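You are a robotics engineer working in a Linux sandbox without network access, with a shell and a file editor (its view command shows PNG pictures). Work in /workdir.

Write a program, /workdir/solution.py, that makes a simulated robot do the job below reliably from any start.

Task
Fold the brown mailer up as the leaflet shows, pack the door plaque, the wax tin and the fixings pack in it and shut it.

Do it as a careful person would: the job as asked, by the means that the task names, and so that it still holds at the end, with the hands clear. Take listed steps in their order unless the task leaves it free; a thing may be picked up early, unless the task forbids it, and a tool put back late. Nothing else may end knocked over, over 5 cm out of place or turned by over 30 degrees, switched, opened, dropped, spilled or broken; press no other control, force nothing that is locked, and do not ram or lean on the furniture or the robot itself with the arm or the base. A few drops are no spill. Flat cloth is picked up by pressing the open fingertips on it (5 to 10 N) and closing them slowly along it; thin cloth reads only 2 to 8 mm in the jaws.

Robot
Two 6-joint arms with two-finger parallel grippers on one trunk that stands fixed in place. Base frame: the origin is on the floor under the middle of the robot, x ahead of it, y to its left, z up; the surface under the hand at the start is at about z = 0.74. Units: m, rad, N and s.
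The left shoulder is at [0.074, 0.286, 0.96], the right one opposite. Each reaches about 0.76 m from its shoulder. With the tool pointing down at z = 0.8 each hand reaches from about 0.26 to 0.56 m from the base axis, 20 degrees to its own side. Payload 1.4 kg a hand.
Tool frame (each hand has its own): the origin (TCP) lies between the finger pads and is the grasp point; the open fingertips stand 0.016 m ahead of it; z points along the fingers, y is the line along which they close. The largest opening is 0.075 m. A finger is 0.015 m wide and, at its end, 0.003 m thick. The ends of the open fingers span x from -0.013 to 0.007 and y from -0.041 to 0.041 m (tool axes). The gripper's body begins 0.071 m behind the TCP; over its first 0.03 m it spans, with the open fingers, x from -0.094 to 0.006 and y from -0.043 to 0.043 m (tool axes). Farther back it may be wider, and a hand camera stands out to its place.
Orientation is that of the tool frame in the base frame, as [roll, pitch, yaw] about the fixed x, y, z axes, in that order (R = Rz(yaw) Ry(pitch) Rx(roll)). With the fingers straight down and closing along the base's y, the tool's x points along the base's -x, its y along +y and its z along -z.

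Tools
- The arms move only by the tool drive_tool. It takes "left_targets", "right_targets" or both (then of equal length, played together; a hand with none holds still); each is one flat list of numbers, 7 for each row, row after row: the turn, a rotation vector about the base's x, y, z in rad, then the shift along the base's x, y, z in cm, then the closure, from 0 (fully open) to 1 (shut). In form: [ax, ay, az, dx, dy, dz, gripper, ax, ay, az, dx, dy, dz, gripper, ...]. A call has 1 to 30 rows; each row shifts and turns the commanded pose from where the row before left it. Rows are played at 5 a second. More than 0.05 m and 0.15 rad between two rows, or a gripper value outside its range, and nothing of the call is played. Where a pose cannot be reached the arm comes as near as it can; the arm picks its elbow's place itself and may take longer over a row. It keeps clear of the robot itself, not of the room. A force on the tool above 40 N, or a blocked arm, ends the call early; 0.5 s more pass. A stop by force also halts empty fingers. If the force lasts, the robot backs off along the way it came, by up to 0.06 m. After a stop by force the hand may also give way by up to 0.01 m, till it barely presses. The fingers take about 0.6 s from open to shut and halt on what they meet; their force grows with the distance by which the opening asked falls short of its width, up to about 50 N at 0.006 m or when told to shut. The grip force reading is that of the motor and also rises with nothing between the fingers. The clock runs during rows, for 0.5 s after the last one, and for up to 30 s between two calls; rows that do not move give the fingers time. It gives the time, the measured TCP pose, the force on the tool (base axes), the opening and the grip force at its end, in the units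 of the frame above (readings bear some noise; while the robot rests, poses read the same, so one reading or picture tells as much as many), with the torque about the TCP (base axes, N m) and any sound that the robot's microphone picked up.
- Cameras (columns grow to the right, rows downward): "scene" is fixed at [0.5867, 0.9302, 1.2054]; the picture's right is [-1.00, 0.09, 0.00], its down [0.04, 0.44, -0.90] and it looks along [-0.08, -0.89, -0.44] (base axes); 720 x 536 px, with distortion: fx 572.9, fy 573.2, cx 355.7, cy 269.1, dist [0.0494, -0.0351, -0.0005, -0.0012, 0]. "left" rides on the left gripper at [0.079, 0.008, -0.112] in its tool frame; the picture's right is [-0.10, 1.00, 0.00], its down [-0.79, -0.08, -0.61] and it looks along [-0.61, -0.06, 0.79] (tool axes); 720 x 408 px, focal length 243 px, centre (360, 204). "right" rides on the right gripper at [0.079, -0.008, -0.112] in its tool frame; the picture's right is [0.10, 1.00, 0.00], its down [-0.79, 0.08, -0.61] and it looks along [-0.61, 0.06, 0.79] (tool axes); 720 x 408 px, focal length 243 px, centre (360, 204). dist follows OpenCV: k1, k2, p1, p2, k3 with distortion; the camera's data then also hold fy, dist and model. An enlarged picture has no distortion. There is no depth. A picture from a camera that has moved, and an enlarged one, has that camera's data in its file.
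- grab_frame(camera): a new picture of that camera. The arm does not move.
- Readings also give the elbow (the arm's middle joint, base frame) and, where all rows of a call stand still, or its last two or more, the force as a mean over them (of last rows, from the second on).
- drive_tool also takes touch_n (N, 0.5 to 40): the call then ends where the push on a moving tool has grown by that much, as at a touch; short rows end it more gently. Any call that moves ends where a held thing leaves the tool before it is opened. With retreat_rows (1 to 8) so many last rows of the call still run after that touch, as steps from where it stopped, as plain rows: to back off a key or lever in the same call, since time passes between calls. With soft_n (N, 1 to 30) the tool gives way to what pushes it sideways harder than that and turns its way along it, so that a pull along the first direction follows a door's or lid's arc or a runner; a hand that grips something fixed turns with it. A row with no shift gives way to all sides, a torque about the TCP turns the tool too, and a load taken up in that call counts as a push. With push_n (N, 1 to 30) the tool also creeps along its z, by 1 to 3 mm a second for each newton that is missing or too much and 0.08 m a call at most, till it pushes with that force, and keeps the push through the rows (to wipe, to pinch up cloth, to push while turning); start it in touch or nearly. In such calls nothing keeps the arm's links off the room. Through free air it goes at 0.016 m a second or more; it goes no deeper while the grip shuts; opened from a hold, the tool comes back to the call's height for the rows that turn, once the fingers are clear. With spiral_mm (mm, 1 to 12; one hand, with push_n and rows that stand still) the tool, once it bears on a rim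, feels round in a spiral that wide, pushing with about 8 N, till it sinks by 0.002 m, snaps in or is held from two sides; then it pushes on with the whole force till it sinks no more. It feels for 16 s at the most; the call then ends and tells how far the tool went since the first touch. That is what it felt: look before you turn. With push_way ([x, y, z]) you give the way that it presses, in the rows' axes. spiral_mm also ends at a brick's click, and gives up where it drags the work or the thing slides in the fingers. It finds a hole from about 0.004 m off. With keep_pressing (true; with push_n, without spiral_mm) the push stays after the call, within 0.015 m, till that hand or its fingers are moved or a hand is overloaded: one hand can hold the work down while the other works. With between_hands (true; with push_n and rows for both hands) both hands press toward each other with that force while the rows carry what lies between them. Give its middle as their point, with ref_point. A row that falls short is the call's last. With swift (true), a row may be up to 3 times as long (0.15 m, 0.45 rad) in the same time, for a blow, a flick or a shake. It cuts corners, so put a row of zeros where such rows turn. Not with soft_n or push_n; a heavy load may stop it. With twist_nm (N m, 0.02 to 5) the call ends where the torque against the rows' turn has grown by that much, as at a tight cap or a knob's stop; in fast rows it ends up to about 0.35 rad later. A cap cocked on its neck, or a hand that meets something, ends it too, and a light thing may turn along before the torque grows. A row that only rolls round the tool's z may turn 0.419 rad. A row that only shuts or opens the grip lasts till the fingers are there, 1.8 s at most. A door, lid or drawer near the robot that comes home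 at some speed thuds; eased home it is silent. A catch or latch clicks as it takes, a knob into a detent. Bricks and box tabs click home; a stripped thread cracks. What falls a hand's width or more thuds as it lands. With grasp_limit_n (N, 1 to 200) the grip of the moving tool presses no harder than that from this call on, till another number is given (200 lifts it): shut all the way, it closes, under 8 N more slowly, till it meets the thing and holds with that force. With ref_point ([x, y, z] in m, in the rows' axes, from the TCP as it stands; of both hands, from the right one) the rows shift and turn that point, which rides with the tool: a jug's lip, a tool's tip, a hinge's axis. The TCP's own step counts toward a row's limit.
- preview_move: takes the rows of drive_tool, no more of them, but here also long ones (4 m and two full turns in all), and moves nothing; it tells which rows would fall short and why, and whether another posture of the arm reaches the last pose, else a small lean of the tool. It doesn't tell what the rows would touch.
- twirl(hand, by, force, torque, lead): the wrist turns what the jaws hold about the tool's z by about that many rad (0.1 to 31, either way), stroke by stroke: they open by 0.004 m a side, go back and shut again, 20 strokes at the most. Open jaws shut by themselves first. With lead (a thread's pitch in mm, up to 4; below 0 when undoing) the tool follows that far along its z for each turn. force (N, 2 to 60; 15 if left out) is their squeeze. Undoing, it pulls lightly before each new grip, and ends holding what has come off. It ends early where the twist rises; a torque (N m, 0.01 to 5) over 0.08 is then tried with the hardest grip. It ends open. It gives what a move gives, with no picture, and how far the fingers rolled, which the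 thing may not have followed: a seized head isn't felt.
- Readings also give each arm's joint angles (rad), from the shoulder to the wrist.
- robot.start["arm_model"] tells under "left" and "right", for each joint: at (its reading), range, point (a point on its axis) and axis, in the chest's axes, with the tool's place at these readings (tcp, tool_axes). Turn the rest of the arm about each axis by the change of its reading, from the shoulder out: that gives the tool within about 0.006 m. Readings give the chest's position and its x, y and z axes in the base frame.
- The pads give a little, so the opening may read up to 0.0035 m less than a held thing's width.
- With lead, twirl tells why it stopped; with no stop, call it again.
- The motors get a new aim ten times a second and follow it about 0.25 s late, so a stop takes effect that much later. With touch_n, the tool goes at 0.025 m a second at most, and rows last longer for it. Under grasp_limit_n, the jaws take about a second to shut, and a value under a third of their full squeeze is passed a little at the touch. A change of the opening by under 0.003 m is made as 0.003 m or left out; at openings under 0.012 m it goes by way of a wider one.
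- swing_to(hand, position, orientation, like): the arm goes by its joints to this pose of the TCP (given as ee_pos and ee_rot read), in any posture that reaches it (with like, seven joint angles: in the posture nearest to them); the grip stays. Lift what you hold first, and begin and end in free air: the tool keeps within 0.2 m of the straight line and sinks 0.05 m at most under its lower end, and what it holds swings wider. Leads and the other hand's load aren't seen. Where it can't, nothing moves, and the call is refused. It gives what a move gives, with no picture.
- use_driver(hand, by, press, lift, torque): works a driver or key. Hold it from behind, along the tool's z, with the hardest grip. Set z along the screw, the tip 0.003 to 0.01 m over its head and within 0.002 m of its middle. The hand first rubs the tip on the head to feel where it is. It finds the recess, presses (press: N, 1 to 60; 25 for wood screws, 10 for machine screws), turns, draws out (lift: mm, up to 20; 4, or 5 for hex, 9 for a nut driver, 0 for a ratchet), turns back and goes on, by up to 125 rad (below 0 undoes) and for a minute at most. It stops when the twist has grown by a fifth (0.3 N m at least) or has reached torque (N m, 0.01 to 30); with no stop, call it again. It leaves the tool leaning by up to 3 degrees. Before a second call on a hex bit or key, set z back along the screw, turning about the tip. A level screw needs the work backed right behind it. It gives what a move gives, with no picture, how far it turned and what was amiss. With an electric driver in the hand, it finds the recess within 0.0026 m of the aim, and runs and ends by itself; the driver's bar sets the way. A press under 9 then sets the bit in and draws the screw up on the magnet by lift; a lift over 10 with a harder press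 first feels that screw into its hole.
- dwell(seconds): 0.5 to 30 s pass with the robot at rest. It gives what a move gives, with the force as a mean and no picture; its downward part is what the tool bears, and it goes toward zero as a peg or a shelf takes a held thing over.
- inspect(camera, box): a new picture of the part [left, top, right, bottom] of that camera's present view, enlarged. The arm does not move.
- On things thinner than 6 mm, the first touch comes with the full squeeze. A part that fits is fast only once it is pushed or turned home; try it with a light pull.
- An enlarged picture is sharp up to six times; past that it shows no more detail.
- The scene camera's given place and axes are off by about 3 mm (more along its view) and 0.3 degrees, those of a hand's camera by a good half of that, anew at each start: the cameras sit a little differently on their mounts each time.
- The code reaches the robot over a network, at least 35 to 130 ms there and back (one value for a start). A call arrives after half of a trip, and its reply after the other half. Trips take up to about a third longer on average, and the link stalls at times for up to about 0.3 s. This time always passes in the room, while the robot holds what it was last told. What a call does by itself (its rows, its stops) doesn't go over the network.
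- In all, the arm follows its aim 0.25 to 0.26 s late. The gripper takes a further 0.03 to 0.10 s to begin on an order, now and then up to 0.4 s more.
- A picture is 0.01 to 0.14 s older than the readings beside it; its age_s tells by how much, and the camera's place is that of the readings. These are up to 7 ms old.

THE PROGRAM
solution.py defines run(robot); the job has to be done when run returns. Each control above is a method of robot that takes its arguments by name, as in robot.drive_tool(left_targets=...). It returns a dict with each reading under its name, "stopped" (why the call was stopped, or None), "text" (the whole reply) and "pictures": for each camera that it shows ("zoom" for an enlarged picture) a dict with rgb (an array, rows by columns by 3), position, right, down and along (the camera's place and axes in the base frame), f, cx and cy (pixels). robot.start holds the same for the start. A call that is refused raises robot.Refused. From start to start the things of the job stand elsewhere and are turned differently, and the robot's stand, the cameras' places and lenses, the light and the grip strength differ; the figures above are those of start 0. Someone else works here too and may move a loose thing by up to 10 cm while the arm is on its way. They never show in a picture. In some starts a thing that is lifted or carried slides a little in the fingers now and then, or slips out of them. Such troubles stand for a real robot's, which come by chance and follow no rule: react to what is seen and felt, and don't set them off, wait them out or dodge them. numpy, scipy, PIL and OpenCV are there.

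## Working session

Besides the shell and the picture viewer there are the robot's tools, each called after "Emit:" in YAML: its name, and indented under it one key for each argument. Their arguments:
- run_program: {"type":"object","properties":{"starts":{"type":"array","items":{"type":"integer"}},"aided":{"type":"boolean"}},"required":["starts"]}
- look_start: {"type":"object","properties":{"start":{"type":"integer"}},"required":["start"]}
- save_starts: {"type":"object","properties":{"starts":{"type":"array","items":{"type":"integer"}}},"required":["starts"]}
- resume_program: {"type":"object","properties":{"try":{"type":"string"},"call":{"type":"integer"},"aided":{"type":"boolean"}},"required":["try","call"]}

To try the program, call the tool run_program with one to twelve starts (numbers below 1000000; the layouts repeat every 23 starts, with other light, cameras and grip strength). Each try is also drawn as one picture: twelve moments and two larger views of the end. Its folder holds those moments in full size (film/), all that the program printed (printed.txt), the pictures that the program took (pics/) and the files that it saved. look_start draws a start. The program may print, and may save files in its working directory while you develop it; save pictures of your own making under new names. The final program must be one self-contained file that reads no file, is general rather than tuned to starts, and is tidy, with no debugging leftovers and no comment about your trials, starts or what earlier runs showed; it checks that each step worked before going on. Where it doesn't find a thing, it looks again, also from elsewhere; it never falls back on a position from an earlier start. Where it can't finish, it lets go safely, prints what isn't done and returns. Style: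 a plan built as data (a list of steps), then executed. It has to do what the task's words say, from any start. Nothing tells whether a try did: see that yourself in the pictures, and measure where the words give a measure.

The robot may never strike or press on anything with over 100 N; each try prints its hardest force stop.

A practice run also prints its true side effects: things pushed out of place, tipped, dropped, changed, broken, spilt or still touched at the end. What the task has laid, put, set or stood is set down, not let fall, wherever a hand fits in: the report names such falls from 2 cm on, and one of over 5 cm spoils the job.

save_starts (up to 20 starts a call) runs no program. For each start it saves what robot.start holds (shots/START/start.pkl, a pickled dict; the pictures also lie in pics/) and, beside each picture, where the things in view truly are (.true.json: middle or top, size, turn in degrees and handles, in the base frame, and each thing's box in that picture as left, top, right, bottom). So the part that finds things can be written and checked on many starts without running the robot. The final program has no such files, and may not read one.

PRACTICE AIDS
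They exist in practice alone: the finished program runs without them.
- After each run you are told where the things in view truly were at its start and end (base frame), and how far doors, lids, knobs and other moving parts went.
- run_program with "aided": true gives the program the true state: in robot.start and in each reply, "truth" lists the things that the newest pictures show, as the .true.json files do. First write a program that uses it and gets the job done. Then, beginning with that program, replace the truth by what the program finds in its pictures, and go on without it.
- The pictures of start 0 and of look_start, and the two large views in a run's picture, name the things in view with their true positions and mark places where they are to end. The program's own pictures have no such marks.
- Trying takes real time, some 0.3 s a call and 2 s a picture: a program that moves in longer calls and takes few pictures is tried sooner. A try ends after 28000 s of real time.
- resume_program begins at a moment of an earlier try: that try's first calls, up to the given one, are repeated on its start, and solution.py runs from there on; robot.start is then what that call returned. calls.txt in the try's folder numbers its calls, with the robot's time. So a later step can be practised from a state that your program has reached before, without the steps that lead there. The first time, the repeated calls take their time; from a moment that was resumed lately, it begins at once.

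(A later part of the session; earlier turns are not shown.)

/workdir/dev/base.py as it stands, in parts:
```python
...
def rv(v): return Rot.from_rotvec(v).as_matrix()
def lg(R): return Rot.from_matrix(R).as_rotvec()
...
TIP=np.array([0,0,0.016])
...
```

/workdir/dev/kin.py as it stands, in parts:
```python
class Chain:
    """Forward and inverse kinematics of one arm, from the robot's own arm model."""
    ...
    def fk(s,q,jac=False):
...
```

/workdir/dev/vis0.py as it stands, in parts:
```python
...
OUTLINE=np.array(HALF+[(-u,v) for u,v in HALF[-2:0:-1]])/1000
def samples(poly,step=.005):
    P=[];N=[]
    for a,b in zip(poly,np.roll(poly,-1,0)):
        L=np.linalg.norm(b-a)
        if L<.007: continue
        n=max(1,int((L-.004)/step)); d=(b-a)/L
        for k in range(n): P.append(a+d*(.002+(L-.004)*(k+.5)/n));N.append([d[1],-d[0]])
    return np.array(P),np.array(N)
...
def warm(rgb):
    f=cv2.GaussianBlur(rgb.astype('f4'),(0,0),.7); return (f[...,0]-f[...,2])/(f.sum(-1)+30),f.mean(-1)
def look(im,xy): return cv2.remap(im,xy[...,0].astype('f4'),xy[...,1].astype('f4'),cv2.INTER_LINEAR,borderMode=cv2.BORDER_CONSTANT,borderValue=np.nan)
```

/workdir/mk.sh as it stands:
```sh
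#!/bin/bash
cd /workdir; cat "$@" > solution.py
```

```bash
cd /workdir; cat > an5.py <<'E'
import os; os.chdir('/tmp')
for f in('base','kin','vis0'): exec(open(f'/workdir/dev/{f}.py').read())
from scipy.optimize import least_squares
np.set_printoptions(suppress=True,linewidth=220)
S=pickle.load(open('/workdir/S.pkl','rb'))
def torque(ch,q):
    p,R,J,pt,ax=ch.fk(q,True)
    ms=[(1,(pt[1]+pt[2])/2,1.2),(2,(pt[2]+pt[3])/2,1.0),(3,pt[4],.45),(5,p+R@[-.04,0,-.12],1.0)]
    return np.array([sum(m*np.cross(c-pt[j],[0,0,-9.8])@ax[j] for k,c,m in ms if k>=j) for j in range(6)])
for run,h,mod,d in S:
    ch=Chain(mod,[0,0,.9601],np.eye(3));TQ=[torque(ch,x[0]) for x in d]
    for name,use in(('base',[0,6]),('base+tool',[0,6,3]),('base+tool+comp',[0,6,3,1]),('base+tool+gain',[0,6,3,4]),('base+tool+dir',[0,6,3,5])):
        def f(x):
            X=np.zeros((7,6));X[use]=x.reshape(-1,6);r=[];E=rv(X[6,3:])
            for (q,p,R,sg),t in zip(d,TQ):
                a,A=ch.fk(q+X[0]+X[1]*t+X[2]*np.tanh(t/.1)+X[4]*(q-[.8,.5,1.6,.5,1.57,0])+X[5]*sg);a=a+A@X[3,:3];A=A@rv(X[3,3:])
                a=ch.pt[0]+E@(a-ch.pt[0])+X[6,:3];A=E@A
                r.append(np.r_[(a+A@TIP-p-R@TIP)*1000,lg(A@R.T)*200])
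            return np.r_[np.ravel(r),X[0]/.05,X[1]/.01,X[2]/.01,X[3,:3]/.002,X[3,3:]/.01,X[4]/.02,X[5]/.01,X[6]/.05]
        x=least_squares(f,np.zeros(6*len(use)),x_scale=.01,loss='soft_l1').x;r=f(x)[:6*len(d)].reshape(-1,6)
        print(run,h,len(d),name,'rms',np.round(np.sqrt((r**2).mean(0)),1),*(np.round(x.reshape(-1,6)*1000,1)))
E
python3 an5.py
```

```text
6 left 22 base rms [1.  1.3 0.7 0.5 0.8 0.5] [ 0.4 10.5  1.  17.8  8.1  5.4] [  5.5   0.5  -2.8  -0.4 -10.4  -0.4]
6 left 22 base+tool rms [0.7 1.1 0.5 0.5 0.8 0.5] [ 1.1 12.2  0.3 18.1  5.5  6.3] [  5.1   0.6  -2.1   1.3 -12.4  -1.1] [-0.7  1.3  0.6  0.1 -0.6 -1.5]
6 left 22 base+tool+comp rms [0.6 0.9 0.5 0.4 0.6 0.5] [ 0.4  5.6 -3.5 16.5  5.5  4.9] [  4.6   0.4  -2.1   0.3 -13.4  -0.4] [-0.8  1.2  1.8 -0.3  0.5 -1.3] [-0.   0.5  0.9  8.4  8.   1.5]
6 left 22 base+tool+gain rms [0.6 1.  0.4 0.4 0.6 0.5] [ 0.3 12.4  0.6 20.5  5.3  6.3] [  4.5   0.8  -2.3   0.5 -14.5  -0.3] [-0.9  1.3  1.1  0.1 -0.  -1.5] [-5.  -2.9 -4.9 -7.3 -5.1 -0.9]
6 left 22 base+tool+dir rms [0.7 1.1 0.5 0.5 0.8 0.5] [ 1.1 12.2  0.3 18.1  5.5  6.3] [  5.1   0.6  -2.1   1.3 -12.4  -1.1] [-0.7  1.3  0.6  0.1 -0.6 -1.5] [0. 0. 0. 0. 0. 0.]
6 right 16 base rms [1.9 1.2 0.6 0.6 0.6 0.9] [  1.5   6.6  13.1 -20.5   6.5 -83.2] [ -1.9   2.9  -0.8  -3.1 -15.3   1.5]
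6 right 16 base+tool rms [1.4 1.  0.6 0.5 0.5 0.9] [  1.9   8.6  11.5 -21.8   6.1 -80.6] [ -1.5   2.3   1.5  -5.4 -15.1   1.9] [ 1.2 -0.5  0.8 -1.  -2.6 -1.2]
6 right 16 base+tool+comp rms [1.4 0.9 0.6 0.5 0.5 0.9] [  1.5  -7.3  11.3 -21.7   5.4 -80.8] [ -1.5   2.9  -0.9  -5.4 -16.    1.5] [ 1.2 -0.5  1.  -1.2 -2.1 -1.2] [0.  0.9 0.4 5.9 2.8 1.3]
6 right 16 base+tool+gain rms [1.4 1.  0.6 0.4 0.4 0.9] [  1.6   9.   12.9 -21.2   5.1 -81. ] [ -1.8   2.9   0.5  -2.6 -17.6   1.6] [ 1.1 -0.6  0.9 -1.  -2.4 -1.1] [-2.7 -1.3 -4.1 -4.  -5.8 -1.2]
6 right 16 base+tool+dir rms [1.4 1.  0.6 0.5 0.5 0.9] [  1.9   8.6  11.5 -21.8   6.1 -80.6] [ -1.5   2.3   1.5  -5.4 -15.1   1.9] [ 1.2 -0.5  0.8 -1.  -2.6 -1.2] [0. 0. 0. 0. 0. 0.]
9 left 15 base rms [1.8 1.2 0.7 0.4 0.7 0.7] [ -7.2   4.3 -11.7 -49.1 -43.8 -25.1] [-15.1   3.1   2.3   7.6   2.8   7.2]
9 left 15 base+tool rms [0.9 1.2 0.5 0.3 0.7 0.7] [ -6.4   3.5  -0.9 -53.3 -44.1 -23. ] [-12.8   1.8  -0.    7.   -2.2   6.4] [-1.1  0.6 -3.1  0.9 -2.4  0.2]
9 left 15 base+tool+comp rms [0.8 1.1 0.5 0.3 0.5 0.7] [ -6.3   4.4 -12.2 -54.4 -43.4 -23. ] [-12.9   2.1  -0.    4.7  -4.5   6.3] [-1.1  0.4 -2.4  0.8 -2.   0.4] [0.  0.  2.3 5.3 9.3 0.4]
9 left 15 base+tool+gain rms [0.9 1.1 0.5 0.3 0.6 0.6] [ -5.8   2.1   4.8 -53.1 -44.7 -23. ] [-11.9   1.6  -0.3   4.9  -5.9   5.8] [-1.1  0.6 -2.4  0.4 -2.1  0.2] [ 2.5 -0.7 -4.5 -5.3 -5.1 -0.8]
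9 left 15 base+tool+dir rms [0.4 0.6 0.5 0.3 0.6 0.4] [ -5.8   2.4   0.5 -53.6 -42.6 -22.3] [-12.6   2.    0.3   6.4  -1.    5.8] [-1.5  0.1 -2.8  2.  -3.   0.7] [-2.2  0.3  1.  -2.2 -1.7 -1. ]
9 right 15 base rms [4.  1.7 1.1 0.9 0.8 1.1] [ -0.6  -5.4 -18.9 127.1  21.2 -36.9] [ 20.9   4.3 -16.6  -7.3  -1.9  -0.6]
9 right 15 base+tool rms [4.1 1.6 1.  0.6 0.8 1.1] [  0.1   6.6 -32.1 133.   16.4 -34.3] [ 20.2   3.2 -15.4  -7.1  -6.8   0.1] [ 0.5 -1.7  0.8  2.8 -2.2  0.3]
9 right 15 base+tool+comp rms [4.1 1.4 0.9 0.6 0.8 1.1] [ -0.2  24.3 -14.1 127.1  16.7 -35.2] [ 19.5   2.5 -13.4  -5.6  -7.8  -0.2] [ 0.7 -1.3  1.1  2.1 -1.4  0. ] [-0.  -0.8 -4.6  8.1  5.6  1.4]
9 right 15 base+tool+gain rms [4.  1.5 0.9 0.6 0.8 0.8] [  0.5  33.4 -40.2 126.7  18.2 -33.9] [ 19.4   1.9 -10.   -0.  -10.7   0.5] [ 0.6 -1.6  1.5  2.4 -1.7  0.2] [ -2.4 -14.7  -5.7  -4.   -7.2  -3.5]
9 right 15 base+tool+dir rms [4.1 1.3 0.6 0.5 0.7 0.7] [ -0.6   5.2 -27.  129.5  16.8 -34.4] [ 20.2   3.3 -14.2  -7.5  -6.1  -0.6] [-0.1 -1.2  1.1  2.3 -2.9  0. ] [-2.2 -2.2  1.  -1.3 -1.5 -2.1]
```

```bash
cd /workdir
cat > dev/core.py <<'E'
import cv2
import numpy as np
from scipy.optimize import least_squares
from scipy.spatial.transform import Rotation

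HANDS = ("left", "right")
TABLE = 0.74
UP = np.array([0.0, 0.0, 1.0])
TIP = np.array([-0.002, 0.0, 0.016])
STIFFNESS = np.array([80.0, 80.0, 80.0, 10.0, 10.0, 10.0])
FRICTION = np.array([0.0035, 0.009, 0.008, 0.013, 0.015, 0.013])
FRICTION_PER_NM = np.array([0.0, 0.0013, 0.001, 0.0, 0.0, 0.0])
FLEX = np.array([0.0, 0.0005, 0.001, 0.007, 0.007, 0.0])


class Trouble(Exception):
    """A step could not be done."""


def turn(vector):
    angle = np.sqrt(vector[0] ** 2 + vector[1] ** 2 + vector[2] ** 2)
    if angle < 1e-12:
        return np.eye(3)
    x, y, z = vector[0] / angle, vector[1] / angle, vector[2] / angle
    k = np.array([[0, -z, y], [z, 0, -x], [-y, x, 0]])
    return np.eye(3) + np.sin(angle) * k + (1 - np.cos(angle)) * k @ k


def turn_of(matrix):
    return Rotation.from_matrix(matrix).as_rotvec()


def unit(vector):
    vector = np.asarray(vector, float)
    return vector / np.linalg.norm(vector)


def cross(a, b):
    return np.stack([a[..., 1] * b[..., 2] - a[..., 2] * b[..., 1],
                     a[..., 2] * b[..., 0] - a[..., 0] * b[..., 2],
                     a[..., 0] * b[..., 1] - a[..., 1] * b[..., 0]], -1)


def frame(z, x):
    """Tool axes with the fingers along z and the camera's side toward x."""
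    z = unit(z)
    x = unit(np.asarray(x, float) - z * (z @ x))
    return np.column_stack([x, cross(z, x), z])


def camera_of(picture):
    axes = np.column_stack([picture["right"], picture["down"], picture["along"]])
    return np.array(picture["position"], float), Rotation.from_matrix(axes).as_matrix()


class Arm:
    """One arm: its kinematics as read, the correction to where it truly is, and its command."""

    PRIOR = np.array([.01, .015, .015, .08, .06, .06] + [.02] * 3 + [.008] * 3 + [.0018] * 3 + [.003] * 3)

    def __init__(self, hand, start):
        self.hand = hand
        model, used = start["arm_model"][hand], [0, 1, 3, 4, 5, 6]
        chest, axes = np.array(start["chest position"]), np.array(start["chest axes"], float).T
        self.q0 = np.array(model["at"])[used]
        self.low, self.high = np.array(model["range"])[used].T
        self.points = np.array(model["point"])[used] @ axes.T + chest
        self.axes = np.array([unit(axes @ a) for a in np.array(model["axis"])[used]])
        self.p0 = axes @ model["tcp"] + chest
        self.r0 = Rotation.from_matrix(axes @ np.array(model["tool_axes"]).T).as_matrix()
        self.error = np.zeros(18)
        self.read(start)
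        self.command = (self.read_p, self.read_r)
        self.aim, self.lean, self.force = self.q.copy(), np.zeros(6), np.zeros(3)
        self.trim = np.zeros(6)
        self.grip = 0.0
        place, axes = camera_of(start["pictures"][hand])
        self.mount = (self.read_r.T @ (place - self.read_p), self.read_r.T @ axes)

    def read(self, reply):
        self.read_p = np.array(reply[self.hand + "_ee_pos"])
        self.read_r = Rotation.from_euler("xyz", reply[self.hand + "_ee_rot"]).as_matrix()
        self.q = np.array(reply[self.hand + "_joint angles"])[[0, 1, 3, 4, 5, 6]]
        self.gap = reply[self.hand + "_finger_gap"]
        self.felt = np.array(reply[self.hand + "_force"])

    def chain(self, q):
        """TCP, tool axes, and each joint's point and axis, as the motors tell them."""
        r, t = np.eye(3), np.zeros(3)
        points, axes = np.zeros((6, 3)), np.zeros((6, 3))
        for i in range(6):
            axes[i], points[i] = r @ self.axes[i], r @ self.points[i] + t
            r = r @ turn(self.axes[i] * (q[i] - self.q0[i]))
            t = points[i] - r @ self.points[i]
        return r @ self.p0 + t, r @ self.r0, points, axes

    def weight(self, q):
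        """The torque that the arm's own weight puts on each joint."""
        p, r, points, axes = self.chain(q)
        centres = np.array([points[1], (points[1] + points[2]) / 2, (points[2] + points[3]) / 2,
                            points[4], points[4], p + r @ [-0.04, 0, -0.12]])
        masses = np.array([0, 1.2, 1.0, 0.45, 0, 1.0])
        levers = np.cumsum((masses[:, None] * centres)[::-1], 0)[::-1]
        levers -= np.cumsum(masses[::-1])[::-1, None] * points
        return (cross(levers, -9.8 * UP) * axes).sum(1)

    def pose(self, q=None, error=None, sag=None):
        """Where the fingertips truly are and how they lie, with the joints' points and axes."""
        q = self.q if q is None else q
        error = self.error if error is None else error
        sag = FLEX * self.weight(q) if sag is None else sag
        p, r, points, axes = self.chain(q + error[:6] + sag)
        tilt, foot = turn(error[9:12]), self.points[0]
        tip = foot + error[6:9] + tilt @ (p + r @ TIP - foot)
        return tip, tilt @ r, foot + error[6:9] + (points - foot) @ tilt.T, axes @ tilt.T

    def camera(self, q=None, error=None, sag=None):
        error = self.error if error is None else error
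        tip, r = self.pose(q, error, sag)[:2]
        return tip + r @ (self.mount[0] + error[12:15] - TIP), r @ turn(error[15:18]) @ self.mount[1]

    def solve(self, tip, r, q, rounds=25):
        """Joint readings that put the fingertips at this pose, and by how much they miss it."""
        scale = np.array([1, 1, 1, 0.1, 0.1, 0.1])
        low, high = self.low + 0.04, self.high - 0.04
        q = np.clip(q, low, high)
        for _ in range(rounds):
            at, axes_now, points, axes = self.pose(q)
            miss = np.r_[tip - at, turn_of(r @ axes_now.T)] * scale
            if miss @ miss < 1e-8:
                break
            jac = np.vstack([cross(axes, at - points).T, axes.T]) * scale[:, None]
            pull = jac.T @ miss
            jac[:, ((q <= low) & (pull < 0)) | ((q >= high) & (pull > 0))] = 0
            step = np.linalg.solve(jac.T @ jac + 2e-5 * np.eye(6), jac.T @ miss)
            q = np.clip(q + step * min(1, 0.4 / (np.abs(step).max() + 1e-9)), low, high)
            if np.abs(step).max() < 2e-4:
                break
        return q, float(np.linalg.norm(miss))

    def reach(self, tip, r):
        """Like solve, but from the arm's usual posture, whatever it is in now."""
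        way = tip - self.points[0]
        swing = np.arctan2(way[1], way[0]) * self.axes[0][2]
        best = None
        for roll in (0.0, 1.5, -1.5):
            found = self.solve(tip, r, np.array([swing, 0.5, 1.6, 0.7, 1.57, roll]), 40)
            best = found if best is None or found[1] < best[1] else best
            if best[1] < 1e-3:
                break
        return best

    def band(self, q):
        return FRICTION + FRICTION_PER_NM * np.abs(self.weight(q))

    def order(self, q, force):
        """The pose to command so that the joints come to q against their friction and push with force."""
        self.lean = np.clip(self.lean + (q - self.aim) / 0.003, -1, 1)
        self.aim, self.force = q, force
        tip, _, points, axes = self.pose(q)
        push = cross(axes, tip - points) @ force / STIFFNESS
        aim = q + self.lean * self.band(q) + push + self.trim
        return self.chain(np.clip(aim, self.low + 0.005, self.high - 0.005))[:2]


class Way:
    """A waypoint of the fingertips; what is left out stays as it was."""

    def __init__(self, tip=None, axes=None, grip=None, force=None, step=0.012):
        self.tip, self.axes, self.grip, self.force, self.step = tip, axes, grip, force, step


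class Body:
    """Both arms, moved along paths of their fingertips."""

    def __init__(self, robot):
        self.robot = robot
        self.arms = {hand: Arm(hand, robot.start) for hand in HANDS}
        self.heard = ""

    def take(self, reply):
        for arm in self.arms.values():
            arm.read(reply)
        self.reply = reply

    def play(self, tracks, **options):
        """Drive the hands through their lists of (joints, grip, force), side by side."""
        count = max(len(track) for track in tracks.values())
        rows = {hand: [] for hand in tracks}
        for i in range(count):
            moves, parts = {}, 1
            for hand, track in tracks.items():
                arm = self.arms[hand]
                q, arm.grip, force = track[min(i, len(track) - 1)]
                p, r = arm.order(q, force)
                spin, shift = turn_of(r @ arm.command[1].T), p - arm.command[0]
                arm.command = (p, r)
                moves[hand] = np.r_[spin, shift * 100]
                parts = max(parts, int(np.linalg.norm(spin) / 0.148) + 1, int(np.linalg.norm(shift) / 0.049) + 1)
            for hand, move in moves.items():
                rows[hand] += [[*map(float, move / parts), float(self.arms[hand].grip)]] * parts
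        total = len(rows[hand])
        for first in range(0, total, 30):
            targets = {hand + "_targets": sum(rows[hand][first:first + 30], []) for hand in rows}
            self.take(self.robot.drive_tool(**targets, **options))
            if self.reply["stopped"]:
                raise Trouble("the move was stopped: " + self.reply["stopped"])

    def trace(self, hand, ways, counts=None):
        """Joint targets along straight lines between waypoints."""
        arm = self.arms[hand]
        q, grip, force = arm.aim, arm.grip, arm.force
        tip, r = arm.pose(q)[:2]
        legs = []
        for k, way in enumerate(ways):
            to_tip = tip if way.tip is None else np.asarray(way.tip, float)
            to_r = r if way.axes is None else way.axes
            to_grip = grip if way.grip is None else way.grip
            to_force = force if way.force is None else np.asarray(way.force, float)
            spin = turn_of(to_r @ r.T)
            count = max(1, int(np.ceil(max(np.linalg.norm(to_tip - tip) / way.step, abs(to_grip - grip) / 0.34,
                                           np.linalg.norm(spin) / min(0.12, 9 * way.step)) - 1e-3)))
            count = max(count, counts[k]) if counts else count
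            leg = []
            for t in np.arange(1, count + 1) / count:
                q, miss = arm.solve(tip + (to_tip - tip) * t, turn(spin * t) @ r, q)
                self.worst = max(getattr(self, "worst", 0), miss)
                leg.append((q, grip + (to_grip - grip) * t, force + (to_force - force) * t))
            legs.append(leg)
            tip, r, grip, force = to_tip, to_r, to_grip, to_force
        return legs

    def move(self, options=None, **paths):
        """Move one hand or both along waypoints; both reach their k-th waypoint together."""
        counts = None
        if len(paths) > 1:
            longest = max(len(ways) for ways in paths.values())
            paths = {hand: list(ways) + [Way()] * (longest - len(ways)) for hand, ways in paths.items()}
            counts = np.max([[len(leg) for leg in self.trace(*item)] for item in paths.items()], 0).tolist()
        self.play({hand: sum(self.trace(hand, ways, counts), []) for hand, ways in paths.items()}, **(options or {}))

    def flight(self, hand, tip, r, grip=None, floor=0.0):
        """Joint targets for a way through free air that keeps the wrist in range and stays above floor."""
        arm = self.arms[hand]
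        goal, miss = arm.reach(tip, r)
        self.worst = max(getattr(self, "worst", 0), miss)
        start, q = arm.pose(arm.aim)[0], arm.aim
        grip = arm.grip if grip is None else grip
        corners = [start, np.r_[start[:2], max(start[2], floor)], np.r_[tip[:2], max(tip[2], floor)], tip]
        track = []
        for k in range(3):
            a, b = corners[k], corners[k + 1]
            spin = np.abs(goal - arm.aim)[[0, 3, 4, 5]].max() if k == 1 else 0
            count = int(np.ceil(max(np.linalg.norm(b - a) / 0.035, spin / 0.12)))
            for t in np.arange(1, count + 1) / max(count, 1):
                guide = arm.aim + (goal - arm.aim) * (0, t, 1)[k]
                q = arm.solve(a + (b - a) * t, arm.pose(guide)[1], guide)[0]
                track.append((q, grip if k else arm.grip, np.zeros(3)))
        return track + [(goal, grip, np.zeros(3))]

    def fly(self, floor=0.0, **goals):
        self.play({hand: self.flight(hand, *goal, floor=floor) for hand, goal in goals.items()})

    def settle(self, *hands, within=0.001):
        """Nudge the joints that friction has left short of their aim."""
        for _ in range(3):
            tracks = {}
            for hand in hands:
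                arm = self.arms[hand]
                if np.linalg.norm(arm.pose()[0] - arm.pose(arm.aim)[0]) > within:
                    short = arm.aim - arm.q
                    far = np.abs(short) > np.array([0.0015, 0.0015, 0.0015, 0.003, 0.003, 0.006])
                    same = np.sign(short) == np.sign(arm.lean)
                    arm.trim = np.clip(arm.trim + np.where(far & same, short, 0), -0.03, 0.03)
                    arm.lean = np.where(far, np.sign(short), arm.lean)
                    tracks[hand] = [(arm.aim, arm.grip, arm.force)]
            if not tracks:
                break
            self.play(tracks)
        for hand in hands:
            self.arms[hand].trim = np.zeros(6)
E
cat > dev/dbg.py <<'E'
import pickle, time, os
LOG=open('log.txt','w')
def log(*a):
    print(*[np.round(x,1) if isinstance(x,np.ndarray) else x for x in a],file=LOG,flush=True)
np.set_printoptions(suppress=True,linewidth=200)
def Rz(a): return turn(UP*a)
class Spy:
    """wraps the robot: counts calls, keeps the truth"""
    def __init__(s,robot):
        s.r=robot; s.start=robot.start; s.Refused=robot.Refused; s.T={}; s.n=0; s.note(robot.start); s.k=0; s.fresh=set()
    def note(s,r):
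        s.fresh=set()
        for t in r.get('truth',[]): s.T[t['name'].replace('brown mailer ','')]=t; s.fresh.add(t['name'].replace('brown mailer ',''))
    def __getattr__(s,name):
        def f(**kw):
            r=getattr(s.r,name)(**kw); s.n+=1; s.note(r); return r
        return f
    def box(s):
        m=s.T['brown mailer']; a=np.radians(m['yaw'])
        for p,q in(('right outer wall','left outer wall'),):
            if p in s.fresh and q in s.fresh:
                d=np.array(s.T[p]['pivot'])-s.T[q]['pivot']; a=np.arctan2(d[1],d[0])
        return np.array(m['centre'][:2]+[TABLE]),Rz(a)
    def ang(s):
        return ' '.join(f"{''.join(w[0] for w in n.split()) if n!='lid' else n}{'' if n in s.fresh else '?'}={t['now']:.0f}" for n,t in s.T.items() if 'now' in t and abs(t['now'])>0.7)
def state(b,tag,*hands):
    s=b.robot; c,B=s.box(); m=s.T['brown mailer']
    txt=' '.join(l for l in b.reply['text'].split('\n') if not l.startswith(('left','right','chest','clock')))
    out=[f"#{s.n} t{b.reply['clock']} {tag}"]
    for h in hands:
        a=b.arms[h]; out+=[h[0],B.T@(a.pose()[0]-c)*1000,'e',B.T@(a.pose()[0]-a.pose(a.aim)[0])*1000,'F',np.round(B.T@a.felt).astype(int)]+(['gap',round(a.gap*1000,1)] if a.gap>.001 else [])
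    log(*out,'|',s.ang(),'|',m['centre'],m['yaw'],f"tilt{m['tilt']}" if m['tilt'] else '',f'MISS {b.worst*1000:.0f}' if getattr(b,'worst',0)>.002 else '',txt); b.worst=0
def zoom(b,name,P=None,size=0.42):
    s=b.robot; c=b.scene; P=s.box()[0]+[0,0,.04] if P is None else P
    d=np.array(P)-c['position']; z=d@c['along']; x=d@c['right']/z*c['f']+c['cx']; y=d@c['down']/z*c['f']+c['cy']; w=size/z*c['f']/2
    r=s.inspect(camera='scene',box=[int(max(0,x-w)),int(max(0,y-w*.75)),int(min(720,x+w)),int(min(536,y+w*.75))]); p=r['pictures']['zoom']
    s.k+=1; im=p['rgb'][:,:,::-1].copy(); cv2.putText(im,f'{s.n} {name}',(5,25),0,.8,(0,0,255),2); cv2.imwrite(f'z{s.k:02d}.jpg',im)
def snap(b,hand,name=''):
    s=b.robot; p=s.grab_frame(camera=hand)['pictures'][hand]
    s.k+=1; im=p['rgb'][:,:,::-1].copy(); cv2.putText(im,f'{s.n} {name}',(5,25),0,.8,(0,0,255),2); cv2.imwrite(f'z{s.k:02d}.jpg',im); return p
def save(b):
    s=b.robot; d={k:v for k,v in b.__dict__.items() if k!='robot'}
    pickle.dump((d,s.T,s.n),open(f'state{s.n}.pkl','wb')); log('SAVED',s.n)
def load(robot,path,cls=None):
    d,T,n=pickle.loads(path) if isinstance(path,bytes) else pickle.load(open(path,'rb'))
    b=(cls or Body).__new__(cls or Body); b.__dict__.update(d); b.robot=Spy(robot); b.robot.T={**T,**b.robot.T}; b.robot.n=n; return b
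E
cat > dev/cal0.py <<'E'
P2,N2=samples(OUTLINE)
def project(P,c,C,pic):
    d=(P-c)@C; z=np.maximum(d[...,2],1e-3); x=d[...,0]/z;y=d[...,1]/z
    return np.stack([x*pic['f']+pic['cx']-.5,y*pic['f']+pic['cy']-.5],-1),d[...,2]
def calibrate(b,h,c0,B):
    arm=b.arms[h]; obs=[]
    N=np.c_[N2,0*N2[:,0]]@B.T;P0=np.c_[P2,0*N2[:,0]]@B.T+c0
    def res(e,obs):
        return np.concatenate([((project(P,*arm.camera(q,e,sag),pic)[0]-tg)*n).sum(1)*.5 for q,sag,pic,P,tg,n in obs]+[e/arm.PRIOR])
    sg=1 if h=='left' else -1
    for u,v,z,pitch,side,roll in[(40,0,170,0,0,0),(60,0,110,.1,.2,-1.2),(80,60,100,.5,-.3,-.8),(0,60,90,.6,.3,.3),(60,-30,100,.3,-.2,1.3),(150,-20,80,0,.3,.5),(30,-40,70,.1,-.3,0)]:
        t=c0+B@[-sg*u/1000,v/1000,z/1000]; rad=unit((t-arm.points[0])*[1,1,0])
        R=turn(np.cross(rad,UP)*pitch)@turn(rad*side)@Rz(roll)@frame(-UP,-rad)
        b.fly(**{h:(t,R,1)})
        pic=b.robot.grab_frame(camera=h)['pictures'][h]; w,gray=warm(pic['rgb']); q=arm.q; sag=FLEX*arm.weight(q)
        for rad in((50,40,30,20,12,6,3) if len(obs)<2 else (25,12,6,3)):
            c,C=arm.camera(q);P=P0.copy();P[:,2]+=np.where(((c-P)*N).sum(1)>0,.0005,.003)
            a,z=project(P,c,C,pic);t=project(P+np.cross(N,UP)*.001,c,C,pic)[0]-a;t/=np.linalg.norm(t,axis=1)[:,None]+1e-9;n=t[:,::-1]*[1,-1]
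            n*=np.sign(((project(P+N*.001,c,C,pic)[0]-a)*n).sum(1))[:,None]
            s=np.arange(-rad-2,rad+2.1,.5);xy=np.clip(a[:,None]+n[:,None]*s[:,None],-9,2000);v=look(w,xy);g=look(gray,xy)
            d=np.nan_to_num(v[:,:-8]-v[:,8:])*(np.nan_to_num(g[:,8:])>62);k=d.argmax(1);ok=(d.max(1)>.07)&(z>.03)
            d2=np.nan_to_num(v[:,2:-6]-v[:,6:-2]);k=np.where(abs(np.arange(d.shape[1])-k[:,None])<=3,d2,-1).argmax(1)
            o=(q,sag,pic,P[ok],(a+n*s[4:-4][k][:,None])[ok],n[ok])
            arm.error=least_squares(res,arm.error,args=(obs+[o],),loss='soft_l1' ,f_scale=rad/6,x_scale=arm.PRIOR,max_nfev=8).x
        obs.append(o); r=res(arm.error,[o])[:-18]*2
        log(h,len(r),(abs(r)<1.5).sum(),'tip err',(arm.pose()[0]-arm.pose(arm.aim)[0])*1000,arm.error*1000)
def park(b,h):
    sg=1 if h=='left' else -1
    b.fly(**{h:(np.array([.3,sg*.38,.93]),frame(-UP,[-1,0,0]),1)},floor=.9)
E
cat > dev/e4.py <<'E'
def run(robot):
    b=Body(Spy(robot)); b.scene={k:v for k,v in robot.start['pictures']['scene'].items() if k!='rgb'}
    c,B=b.robot.box()
    try: print(os.getcwd(),os.listdir('/workdir')[:3])
    except Exception as e: print(e)
    park(b,'right'); calibrate(b,'left',c,B); park(b,'left'); calibrate(b,'right',c,B); park(b,'right')
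    state(b,'done','left','right'); save(b)
E
grep -v -E "^def (project|cam)\b" dev/vis0.py | python3 -c "
import sys,re
t=open('/workdir/dev/vis0.py').read()
t=re.sub(r'def project.*?\n(?=def )','',t,flags=re.S); t=re.sub(r'def cam\(.*?\n','',t)
open('/workdir/dev/vis1.py','w').write(t)"
cat > last.sh <<'E'
#!/bin/bash
# prints newest log and builds contact sheet v/a.jpg of the z*.jpg pictures
cd /workdir; D=${3:-$(ls -dt runs/*/ | head -1)}; echo $D; cat $D/log.txt; tail -n 6 $D/printed.txt | cut -c1-300
python3 - $D ${1:-4} ${2:-400} <<'P'
import sys,glob,cv2,numpy as np
fs=sorted(glob.glob(sys.argv[1]+'/z*.jpg'));n=int(sys.argv[2]);w=int(sys.argv[3]);h=w*3//4
def fit(i):
    s=min(w/i.shape[1],h/i.shape[0]);i=cv2.resize(i,None,fx=s,fy=s,interpolation=cv2.INTER_AREA);o=np.zeros((h,w,3),'u1');o[:i.shape[0],:i.shape[1]]=i[:h,:w];return (255*(o/255)**.8).astype('u1')
I=[fit(cv2.imread(f)) for f in fs]
if I:
    I+=[I[0]*0]*(-len(I)%n);cv2.imwrite('/workdir/v/a.jpg',np.vstack([np.hstack(I[i:i+n]) for i in range(0,len(I),n)]))
P
E
chmod +x last.sh; ./mk.sh dev/core.py dev/dbg.py dev/vis1.py dev/cal0.py dev/e4.py
```

```text
(no output)
```

Emit:
run_program:
  starts: [6]
  aided: true

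```text
start 6: the program crashed; ended at 56 s after 31 calls; force stops 0; side effects: none; picture: runs/008_start6/film.png
truly, at the start (base frame, m): brown mailer middle [0.349, 0.086, 0.741], turned -67.0 degrees; door plaque middle [0.39, -0.305, 0.765], turned 88.0 degrees; brown mailer inside top [0.352, 0.087, 0.743], turned -67.0 degrees; wax tin middle [0.31, -0.299, 0.765], turned 85.0 degrees; fixings pack middle [0.23, -0.292, 0.765], turned 80.0 degrees; brown mailer front wall middle [0.254, 0.045, 0.741], turned to 0.0 degrees (shut 90.0, open 0.0); order board middle [0.31, -0.299, 0.748], turned 85.0 degrees; brown mailer right front ear middle [0.308, -0.078, 0.741], turned to -0.0 degrees (shut 90.0, open 0.0); brown mailer left front ear middle [0.202, 0.17, 0.741], turned to -0.0 degrees (shut 90.0, open 0.0); brown mailer right outer wall middle [0.406, -0.048, 0.741], turned to 0.0 degrees (shut 90.0, open 0.0); brown mailer left outer wall middle [0.292, 0.219, 0.741], turned to 0.0 degrees (shut 90.0, open 0.0); brown mailer back wall middle [0.444, 0.126, 0.741], turned to -0.0 degrees (shut 90.0, open 0.0); brown mailer right wall top middle [0.421, -0.084, 0.741], turned to 0.0 degrees (shut 90.0, open 0.0); brown mailer left wall top middle [0.276, 0.256, 0.741], turned to 0.0 degrees (shut 90.0, open 0.0); brown mailer right back ear middle [0.495, 0.001, 0.741], turned to 0.0 degrees (shut 90.0, open 0.0); brown mailer right inner wall middle [0.437, -0.12, 0.741], turned to 0.0 degrees (shut 90.0, open 0.0)
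truly, at the end (base frame, m): brown mailer middle [0.349, 0.086, 0.741], turned -67.0 degrees; door plaque middle [0.39, -0.305, 0.765], turned 88.0 degrees; brown mailer inside top [0.352, 0.087, 0.743], turned -67.0 degrees; wax tin middle [0.31, -0.299, 0.765], turned 85.0 degrees; fixings pack middle [0.23, -0.292, 0.765], turned 80.0 degrees; order board middle [0.31, -0.299, 0.748], turned 85.0 degrees; brown mailer left inner wall middle [0.261, 0.292, 0.741], turned to 0.0 degrees (shut 90.0, open 0.0); brown mailer left wall top middle [0.276, 0.256, 0.741], turned to 0.0 degrees (shut 90.0, open 0.0); brown mailer left back ear middle [0.389, 0.25, 0.741], turned to 0.0 degrees (shut 90.0, open 0.0); brown mailer left outer wall middle [0.292, 0.219, 0.741], turned to 0.0 degrees (shut 90.0, open 0.0); brown mailer left lid wing middle [0.489, 0.281, 0.741], turned to 0.0 degrees (shut 90.0, open 0.0); brown mailer left front ear middle [0.202, 0.17, 0.741], turned to -0.0 degrees (shut 90.0, open 0.0); brown mailer right inner wall middle [0.437, -0.12, 0.741], turned to 0.0 degrees (shut 90.0, open 0.0); brown mailer back wall middle [0.444, 0.126, 0.741], turned to -0.0 degrees (shut 90.0, open 0.0); brown mailer right front ear middle [0.308, -0.078, 0.741], turned to -0.0 degrees (shut 90.0, open 0.0); brown mailer right wall top middle [0.421, -0.084, 0.741], turned to 0.0 degrees (shut 90.0, open 0.0)
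truly, parts that move: brown mailer front wall turns from 90 (shut) to 0 (open) degrees: 0 at the start, 0 to 0 on the way, 0 at the end; brown mailer right front ear turns from 90 (shut) to 0 (open) degrees: -0 at the start, -0 to -0 on the way, -0 at the end; brown mailer left front ear turns from 90 (shut) to 0 (open) degrees: -0 at the start, -0 to -0 on the way, -0 at the end; brown mailer right outer wall turns from 90 (shut) to 0 (open) degrees: 0 at the start, 0 to 0 on the way, 0 at the end; brown mailer left outer wall turns from 90 (shut) to 0 (open) degrees: 0 at the start, 0 to 0 on the way, 0 at the end; brown mailer back wall turns from 90 (shut) to 0 (open) degrees: -0 at the start, -0 to -0 on the way, -0 at the end; brown mailer right wall top turns from 90 (shut) to 0 (open) degrees: 0 at the start, 0 to 0 on the way, 0 at the end; brown mailer left wall top turns from 90 (shut) to 0 (open) degrees: 0 at the start, 0 to 0 on the way, 0 at the end
/workdir/runs/008_start6 ['an5.py', 'geo.py', 'NOTES.md']
Traceback (most recent call last):
  File "solution.py", line 376, in run
    state(b,'done','left','right'); save(b)
                                    ~~~~^^^
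  File "solution.py", line 324, in save
    pickle.dump((d,s.T,s.n),open(f'state{s.n}.pkl','wb')); log('SAVED',s.n)
    ~~~~~~~~~~~^^^^^^^^^^^^^^^^^^^^^^^^^^^^^^^^^^^^^^^^^^
_pickle.PicklingError: Can't pickle <class '<run_path>.Arm'>: import of module '<run_path>' failed
```

```bash
cd /workdir; ./last.sh
```

```text
runs/008_start6/
left 183 183 tip err [ 0.6  0.2 -2.6] [-0.1  0.4  0.   4.4 12.7 -1.   3.1 -0.1  0.3  0.2  0.   0.1 -0.   0.  -0.  -0.   0.  -0. ]
left 147 147 tip err [-0.5  1.2 -0.2] [ -1.7 -21.4  -1.7  31.3   9.8  -1.3   8.5  -3.2  -7.5   3.6  -2.2   1.1   0.3  -0.6   0.1   1.2  -1.1   0.2]
left 165 163 tip err [-2.1 -0.6 -0.7] [  1.1  -3.   -4.4  24.9  -0.2   3.5   8.4  -0.2  -3.8   5.8 -13.2  -0.7  -0.    0.1   1.   -0.2  -1.2  -0.1]
left 175 173 tip err [-0.4  2.3 -0.7] [ -4.6 -11.9  11.5  14.2   5.8  -4.4   6.5  -2.3  -2.4  -4.6 -10.    2.6  -1.4   0.1   2.7  -0.2   0.9  -0. ]
left 180 173 tip err [-1.5  0.5 -0.7] [  1.2 -28.1  23.5   3.5   5.3   3.    8.6   0.1   4.1   5.1   7.   -0.8  -1.   -0.1   5.2  -5.3  -1.    0. ]
left 127 56 tip err [-2.6  3.5  0.3] [  3.8 -35.2  18.5  18.2   0.2   9.2  10.4  -0.   -1.9  12.1  -0.8  -2.2  -1.8   2.    2.9  -0.3  -0.1  -0.3]
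left 115 113 tip err [3.1 0.4 0.1] [  3.6 -26.6  11.8  21.6  -0.2   9.4   9.3   0.1  -4.1  11.1  -7.1  -2.1  -1.9   2.9   1.8   1.8  -0.2  -0.3]
right 184 184 tip err [-0.3  2.8 -1.1] [  1.3  -1.3  -0.9 -18.4  17.  -83.2  -4.7   2.1   2.   -0.   -0.6   0.8   0.    0.   -0.    0.   -0.   -0.1]
right 170 170 tip err [-1.4 -1.3 -5. ] [  0.1 -15.4  -5.2  -0.   22.1 -85.3  -4.    6.2  -6.2   2.5   0.3   0.1   0.5   0.1   0.1  -1.9   0.3  -0.1]
right 160 159 tip err [-1.3 -2.5 -5.7] [  3.6  -4.   -6.5  -6.2  28.4 -80.7  -3.8   3.    0.6   6.7  -1.9   2.1   0.3   0.    4.2  -5.8   1.3  -0.1]
right 168 141 tip err [0.3 0.6 1.9] [  1.1 -23.9  -1.2 -20.9  29.9 -83.1  -7.1   2.6   4.2 -12.1  14.3   0.7   0.9   1.1   3.3  -4.4   6.1  -0.3]
right 171 171 tip err [-0.6 -2.9 -3.7] [  1.2 -63.7  11.9 -10.   18.9 -82.7  -3.7   3.   -0.9 -29.7  18.7   0.8   0.5  -0.1   6.   -6.9   6.2  -0.1]
right 211 204 tip err [-1.2 -2.  -1.5] [  1.8 -15.4   4.2  -4.7  -0.8 -77.1  -0.    2.3  -5.5  -8.7 -22.    1.1   0.2  -0.2   2.1  -1.6   0.9  -0. ]
right 179 176 tip err [-3.2  1.2 -2.5] [  0.4 -24.1   2.8  -6.8   0.8 -79.6  -1.5   3.2  -2.9 -17.8 -11.5   0.3   1.4   0.4   2.5  -0.9  -1.3  -0.2]
#31 t55.8 done l [-291.6   70.4  190.9] e [-1.8  0.6  0.9] F [0 0 0] r [ 408.  -230.3  187.8] e [-1.8 -3.1 -2.2] F [ 1 -1 -1] |  | [0.349, 0.086, 0.741] -67.0  MISS 12 
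    state(b,'done','left','right'); save(b)
                                    ~~~~^^^
  File "solution.py", line 324, in save
    pickle.dump((d,s.T,s.n),open(f'state{s.n}.pkl','wb')); log('SAVED',s.n)
    ~~~~~~~~~~~^^^^^^^^^^^^^^^^^^^^^^^^^^^^^^^^^^^^^^^^^^
_pickle.PicklingError: Can't pickle <class '<run_path>.Arm'>: import of module '<run_path>' failed
```

```bash
cd /workdir; python3 - <<'E'
t=open('dev/dbg.py').read()
t=t[:t.index('def save(b)')]+'''def freeze(o):
    if type(o).__module__=='<run_path>': return ('@',type(o).__name__,{k:freeze(v) for k,v in o.__dict__.items() if k!='robot'})
    if type(o) is dict: return {k:freeze(v) for k,v in o.items()}
    if type(o) is list: return [freeze(v) for v in o]
    return o
def thaw(o):
    if type(o) is tuple and len(o)==3 and type(o[0]) is str and o[0]=='@':
        c=globals()[o[1]]; x=c.__new__(c); x.__dict__.update({k:thaw(v) for k,v in o[2].items()}); return x
    if type(o) is dict: return {k:thaw(v) for k,v in o.items()}
    if type(o) is list: return [thaw(v) for v in o]
    return o
def save(b):
    s=b.robot; pickle.dump((freeze(b),s.T,s.n),open(f'state{s.n}.pkl','wb')); log('SAVED',s.n)
def load(robot,path):
    d,T,n=pickle.load(open('/workdir/runs/'+path,'rb'))
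    b=thaw(d); b.robot=Spy(robot); b.robot.T={**T,**b.robot.T}; b.robot.n=n; return b
'''
open('dev/dbg.py','w').write(t)
E
cat > dev/cal0.py <<'E'
P2,N2=samples(OUTLINE)
def project(P,c,C,pic):
    d=(P-c)@C; z=np.maximum(d[...,2],1e-3); x=d[...,0]/z;y=d[...,1]/z
    return np.stack([x*pic['f']+pic['cx']-.5,y*pic['f']+pic['cy']-.5],-1),d[...,2]
def calibrate(b,h,c0,B):
    arm=b.arms[h]; obs=[]
    N=np.c_[N2,0*N2[:,0]]@B.T;P0=np.c_[P2,0*N2[:,0]]@B.T+c0
    def res(e):
        r=[e/arm.PRIOR]
        for q,sag,c,C,Wt in obs:
            c1,C1=arm.camera(q,e,sag); r.append(Wt@np.r_[c1-c,turn_of(C1@C.T)])
        return np.concatenate(r)
    sg=1 if h=='left' else -1
    for u,v,z,pitch,side,roll in[(40,0,170,0,0,0),(60,0,110,.1,.2,-1.2),(80,60,100,.5,-.3,-.8),(0,60,90,.6,.3,.3),(60,-30,100,.3,-.2,1.3),(150,-20,80,0,.3,.5),(30,-40,70,.1,-.3,0)]:
        t=c0+B@[-sg*u/1000,v/1000,z/1000]; rad=unit((t-arm.points[0])*[1,1,0])
        R=turn(np.cross(rad,UP)*pitch)@turn(rad*side)@Rz(roll)@frame(-UP,-rad)
        b.play({h:(lambda f:f+f[-1:]*2)(b.flight(h,t,R,1))})
        pic=b.robot.grab_frame(camera=h)['pictures'][h]; w,gray=warm(pic['rgb']); q=arm.q; sag=FLEX*arm.weight(q)
        c_,C_=arm.camera(q); x=np.zeros(6); pose=lambda x:(c_+x[:3],turn(x[3:])@C_)
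        for rad in((50,40,30,20,12,6,3,3) if len(obs)<2 else (25,18,12,6,3,3)):
            c,C=pose(x);P=P0.copy();P[:,2]+=np.where(((c-P)*N).sum(1)>0,.0005,.003)
            a,z=project(P,c,C,pic);t=project(P+np.cross(N,UP)*.001,c,C,pic)[0]-a;t/=np.linalg.norm(t,axis=1)[:,None]+1e-9;n=t[:,::-1]*[1,-1]
            n*=np.sign(((project(P+N*.001,c,C,pic)[0]-a)*n).sum(1))[:,None]
            s=np.arange(-rad-2,rad+2.1,.5);xy=np.clip(a[:,None]+n[:,None]*s[:,None],-9,2000);v=look(w,xy);g=look(gray,xy)
            d=np.nan_to_num(v[:,:-8]-v[:,8:])*(np.nan_to_num(g[:,8:])>62);k=d.argmax(1);ok=(d.max(1)>.07)&(z>.03)
            d2=np.nan_to_num(v[:,2:-6]-v[:,6:-2]);k=np.where(abs(np.arange(d.shape[1])-k[:,None])<=3,d2,-1).argmax(1)
            tg=(a+n*s[4:-4][k][:,None])[ok]
            fit=least_squares(lambda x:np.r_[((project(P[ok],*pose(x),pic)[0]-tg)*n[ok]).sum(1),x/([.02]*3+[.1]*3)],x,loss='cauchy',f_scale=rad/4,x_scale=.01,max_nfev=15); x=fit.x
        c,C=pose(x); tip,_,pts,ax=arm.pose(q); J=np.vstack([cross(ax,c-pts).T,ax.T])
        cov=np.linalg.inv(fit.jac.T@fit.jac)*4+J@J.T*.002**2+np.diag([.0004]*3+[.001]*3)**2
        obs.append((q,sag,c,C,np.linalg.cholesky(np.linalg.inv(cov)).T))
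        before=arm.pose()[0]
        arm.error=least_squares(res,arm.error,loss='soft_l1',f_scale=2,x_scale=arm.PRIOR,max_nfev=15).x
        log(h,ok.sum(),(abs(fit.fun[:-6])<1.5).sum(),'change',(arm.pose()[0]-before)*1000)
    log(arm.error*1000,'\n',res(arm.error)[18:])
def park(b,h):
    sg=1 if h=='left' else -1
    b.fly(**{h:(np.array([.33,sg*.36,.93]),frame([.2,0,-1],[-1,0,0]),1)},floor=.9)
def tool(B,z,x): return frame(B@np.array(z,float),B@np.array(x,float))
E
cat > dev/e4.py <<'E'
def run(robot):
    b=Body(Spy(robot)); b.scene={k:v for k,v in robot.start['pictures']['scene'].items() if k!='rgb'}
    c,B=b.robot.box(); W=lambda *p: c+B@np.array(p)/1000
    park(b,'right'); calibrate(b,'left',c,B); park(b,'left'); calibrate(b,'right',c,B)
    Rr=tool(B,[-.4,.1,-1],[.5,-1,0])
    b.fly(right=(W(30,0,30),Rr,1),floor=.8); b.settle('right'); state(b,'above','right')
    b.move(right=[Way(W(30,0,3),force=[0,0,-10],step=.008)]); state(b,'hold','right')
    Rl=tool(B,[.5,0,-1],[0,-1,0])
    b.fly(left=(W(-280,0,30),Rl,1),floor=.8); b.settle('left'); state(b,'above','left'); save(b)
    b.move(left=[Way(W(-280,0,0),force=[0,0,-2],step=.006)]); state(b,'down','left')
    b.move(left=[Way(W(-260,0,0),force=B@[2,0,-1],step=.004)]); state(b,'in','left'); zoom(b,'in',W(-240,0,20),.25)
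    b.move(left=[Way(W(-259,0,10),force=B@[3,0,0],step=.003)]); zoom(b,'up',W(-240,0,20),.25); state(b,'up','left')
    b.move(left=[Way(W(-255,0,25),force=B@[3,0,0],step=.003)]); zoom(b,'up',W(-240,0,20),.25); state(b,'up','left')
    b.move(left=[Way(W(-240,0,25),force=B@[0,0,0],step=.003)]); zoom(b,'in',W(-240,0,20),.25); state(b,'in','left')
E
./mk.sh dev/core.py dev/dbg.py dev/vis1.py dev/cal0.py dev/e4.py
```

```text
(no output)
```

Emit:
run_program:
  starts: [14]
  aided: true

```text
start 14: the program ran to its end; ended at 73 s after 48 calls; force stops 0; side effects: mailer is still touched; picture: runs/009_start14/film.png
truly, at the start (base frame, m): brown mailer middle [0.413, 0.117, 0.741], turned -55.0 degrees; door plaque middle [0.333, -0.21, 0.765], turned -92.0 degrees; brown mailer inside top [0.416, 0.119, 0.743], turned -55.0 degrees; wax tin middle [0.413, -0.216, 0.765], turned -95.0 degrees; fixings pack middle [0.492, -0.223, 0.765], turned -100.0 degrees; brown mailer front wall middle [0.329, 0.058, 0.741], turned to 0.0 degrees (shut 90.0, open 0.0); brown mailer left front ear middle [0.252, 0.169, 0.741], turned to -0.0 degrees (shut 90.0, open 0.0); brown mailer left outer wall middle [0.33, 0.236, 0.741], turned to 0.0 degrees (shut 90.0, open 0.0); order board middle [0.413, -0.216, 0.748], turned -95.0 degrees; brown mailer left wall top middle [0.307, 0.268, 0.741], turned to 0.0 degrees (shut 90.0, open 0.0); brown mailer right front ear middle [0.407, -0.052, 0.741], turned to -0.0 degrees (shut 90.0, open 0.0); brown mailer left inner wall middle [0.284, 0.3, 0.741], turned to 0.0 degrees (shut 90.0, open 0.0); brown mailer back wall middle [0.497, 0.176, 0.741], turned to -0.0 degrees (shut 90.0, open 0.0);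 brown mailer left back ear middle [0.419, 0.286, 0.741], turned to 0.0 degrees (shut 90.0, open 0.0); brown mailer right outer wall middle [0.496, -0.002, 0.741], turned to 0.0 degrees (shut 90.0, open 0.0); brown mailer right wall top middle [0.519, -0.035, 0.741], turned to 0.0 degrees (shut 90.0, open 0.0)
truly, at the end (base frame, m): brown mailer middle [0.413, 0.117, 0.741], turned -55.0 degrees; door plaque middle [0.333, -0.21, 0.765], turned -92.0 degrees; brown mailer inside top [0.416, 0.119, 0.743], turned -55.0 degrees; wax tin middle [0.413, -0.216, 0.765], turned -95.0 degrees; fixings pack middle [0.492, -0.223, 0.765], turned -100.0 degrees; brown mailer left inner wall middle [0.284, 0.3, 0.741], turned to -0.0 degrees (shut 90.0, open 0.0); brown mailer left wall top middle [0.307, 0.268, 0.741], turned to -0.0 degrees (shut 90.0, open 0.0); brown mailer front wall middle [0.329, 0.058, 0.741], turned to 0.0 degrees (shut 90.0, open 0.0); brown mailer right outer wall middle [0.496, -0.002, 0.741], turned to 0.0 degrees (shut 90.0, open 0.0); brown mailer left outer wall middle [0.33, 0.236, 0.741], turned to 0.0 degrees (shut 90.0, open 0.0); brown mailer right front ear middle [0.407, -0.052, 0.741], turned to 0.0 degrees (shut 90.0, open 0.0); brown mailer back wall middle [0.497, 0.176, 0.741], turned to -0.0 degrees (shut 90.0, open 0.0); brown mailer right wall top middle [0.519, -0.035, 0.741], turned to -0.0 degrees (shut 90.0, open 0.0); brown mailer right back ear middle [0.574, 0.065, 0.741], turned to 0.0 degrees (shut 90.0, open 0.0); brown mailer left back ear middle [0.419, 0.286, 0.741], turned to -0.0 degrees (shut 90.0, open 0.0); brown mailer left front ear middle [0.252, 0.169, 0.742], turned to 0.0 degrees (shut 90.0, open 0.0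)
truly, parts that move: brown mailer front wall turns from 90 (shut) to 0 (open) degrees: 0 at the start, 0 to 0 on the way, 0 at the end; brown mailer left front ear turns from 90 (shut) to 0 (open) degrees: -0 at the start, -0 to -0 on the way, 0 at the end; brown mailer left outer wall turns from 90 (shut) to 0 (open) degrees: 0 at the start, 0 to 0 on the way, 0 at the end; brown mailer left wall top turns from 90 (shut) to 0 (open) degrees: 0 at the start, 0 to 0 on the way, -0 at the end; brown mailer right front ear turns from 90 (shut) to 0 (open) degrees: -0 at the start, -0 to -0 on the way, 0 at the end; brown mailer left inner wall turns from 90 (shut) to 0 (open) degrees: 0 at the start, 0 to 0 on the way, -0 at the end; brown mailer back wall turns from 90 (shut) to 0 (open) degrees: -0 at the start, -0 to -0 on the way, -0 at the end; brown mailer left back ear turns from 90 (shut) to 0 (open) degrees: 0 at the start, 0 to 0 on the way, -0 at the end
```

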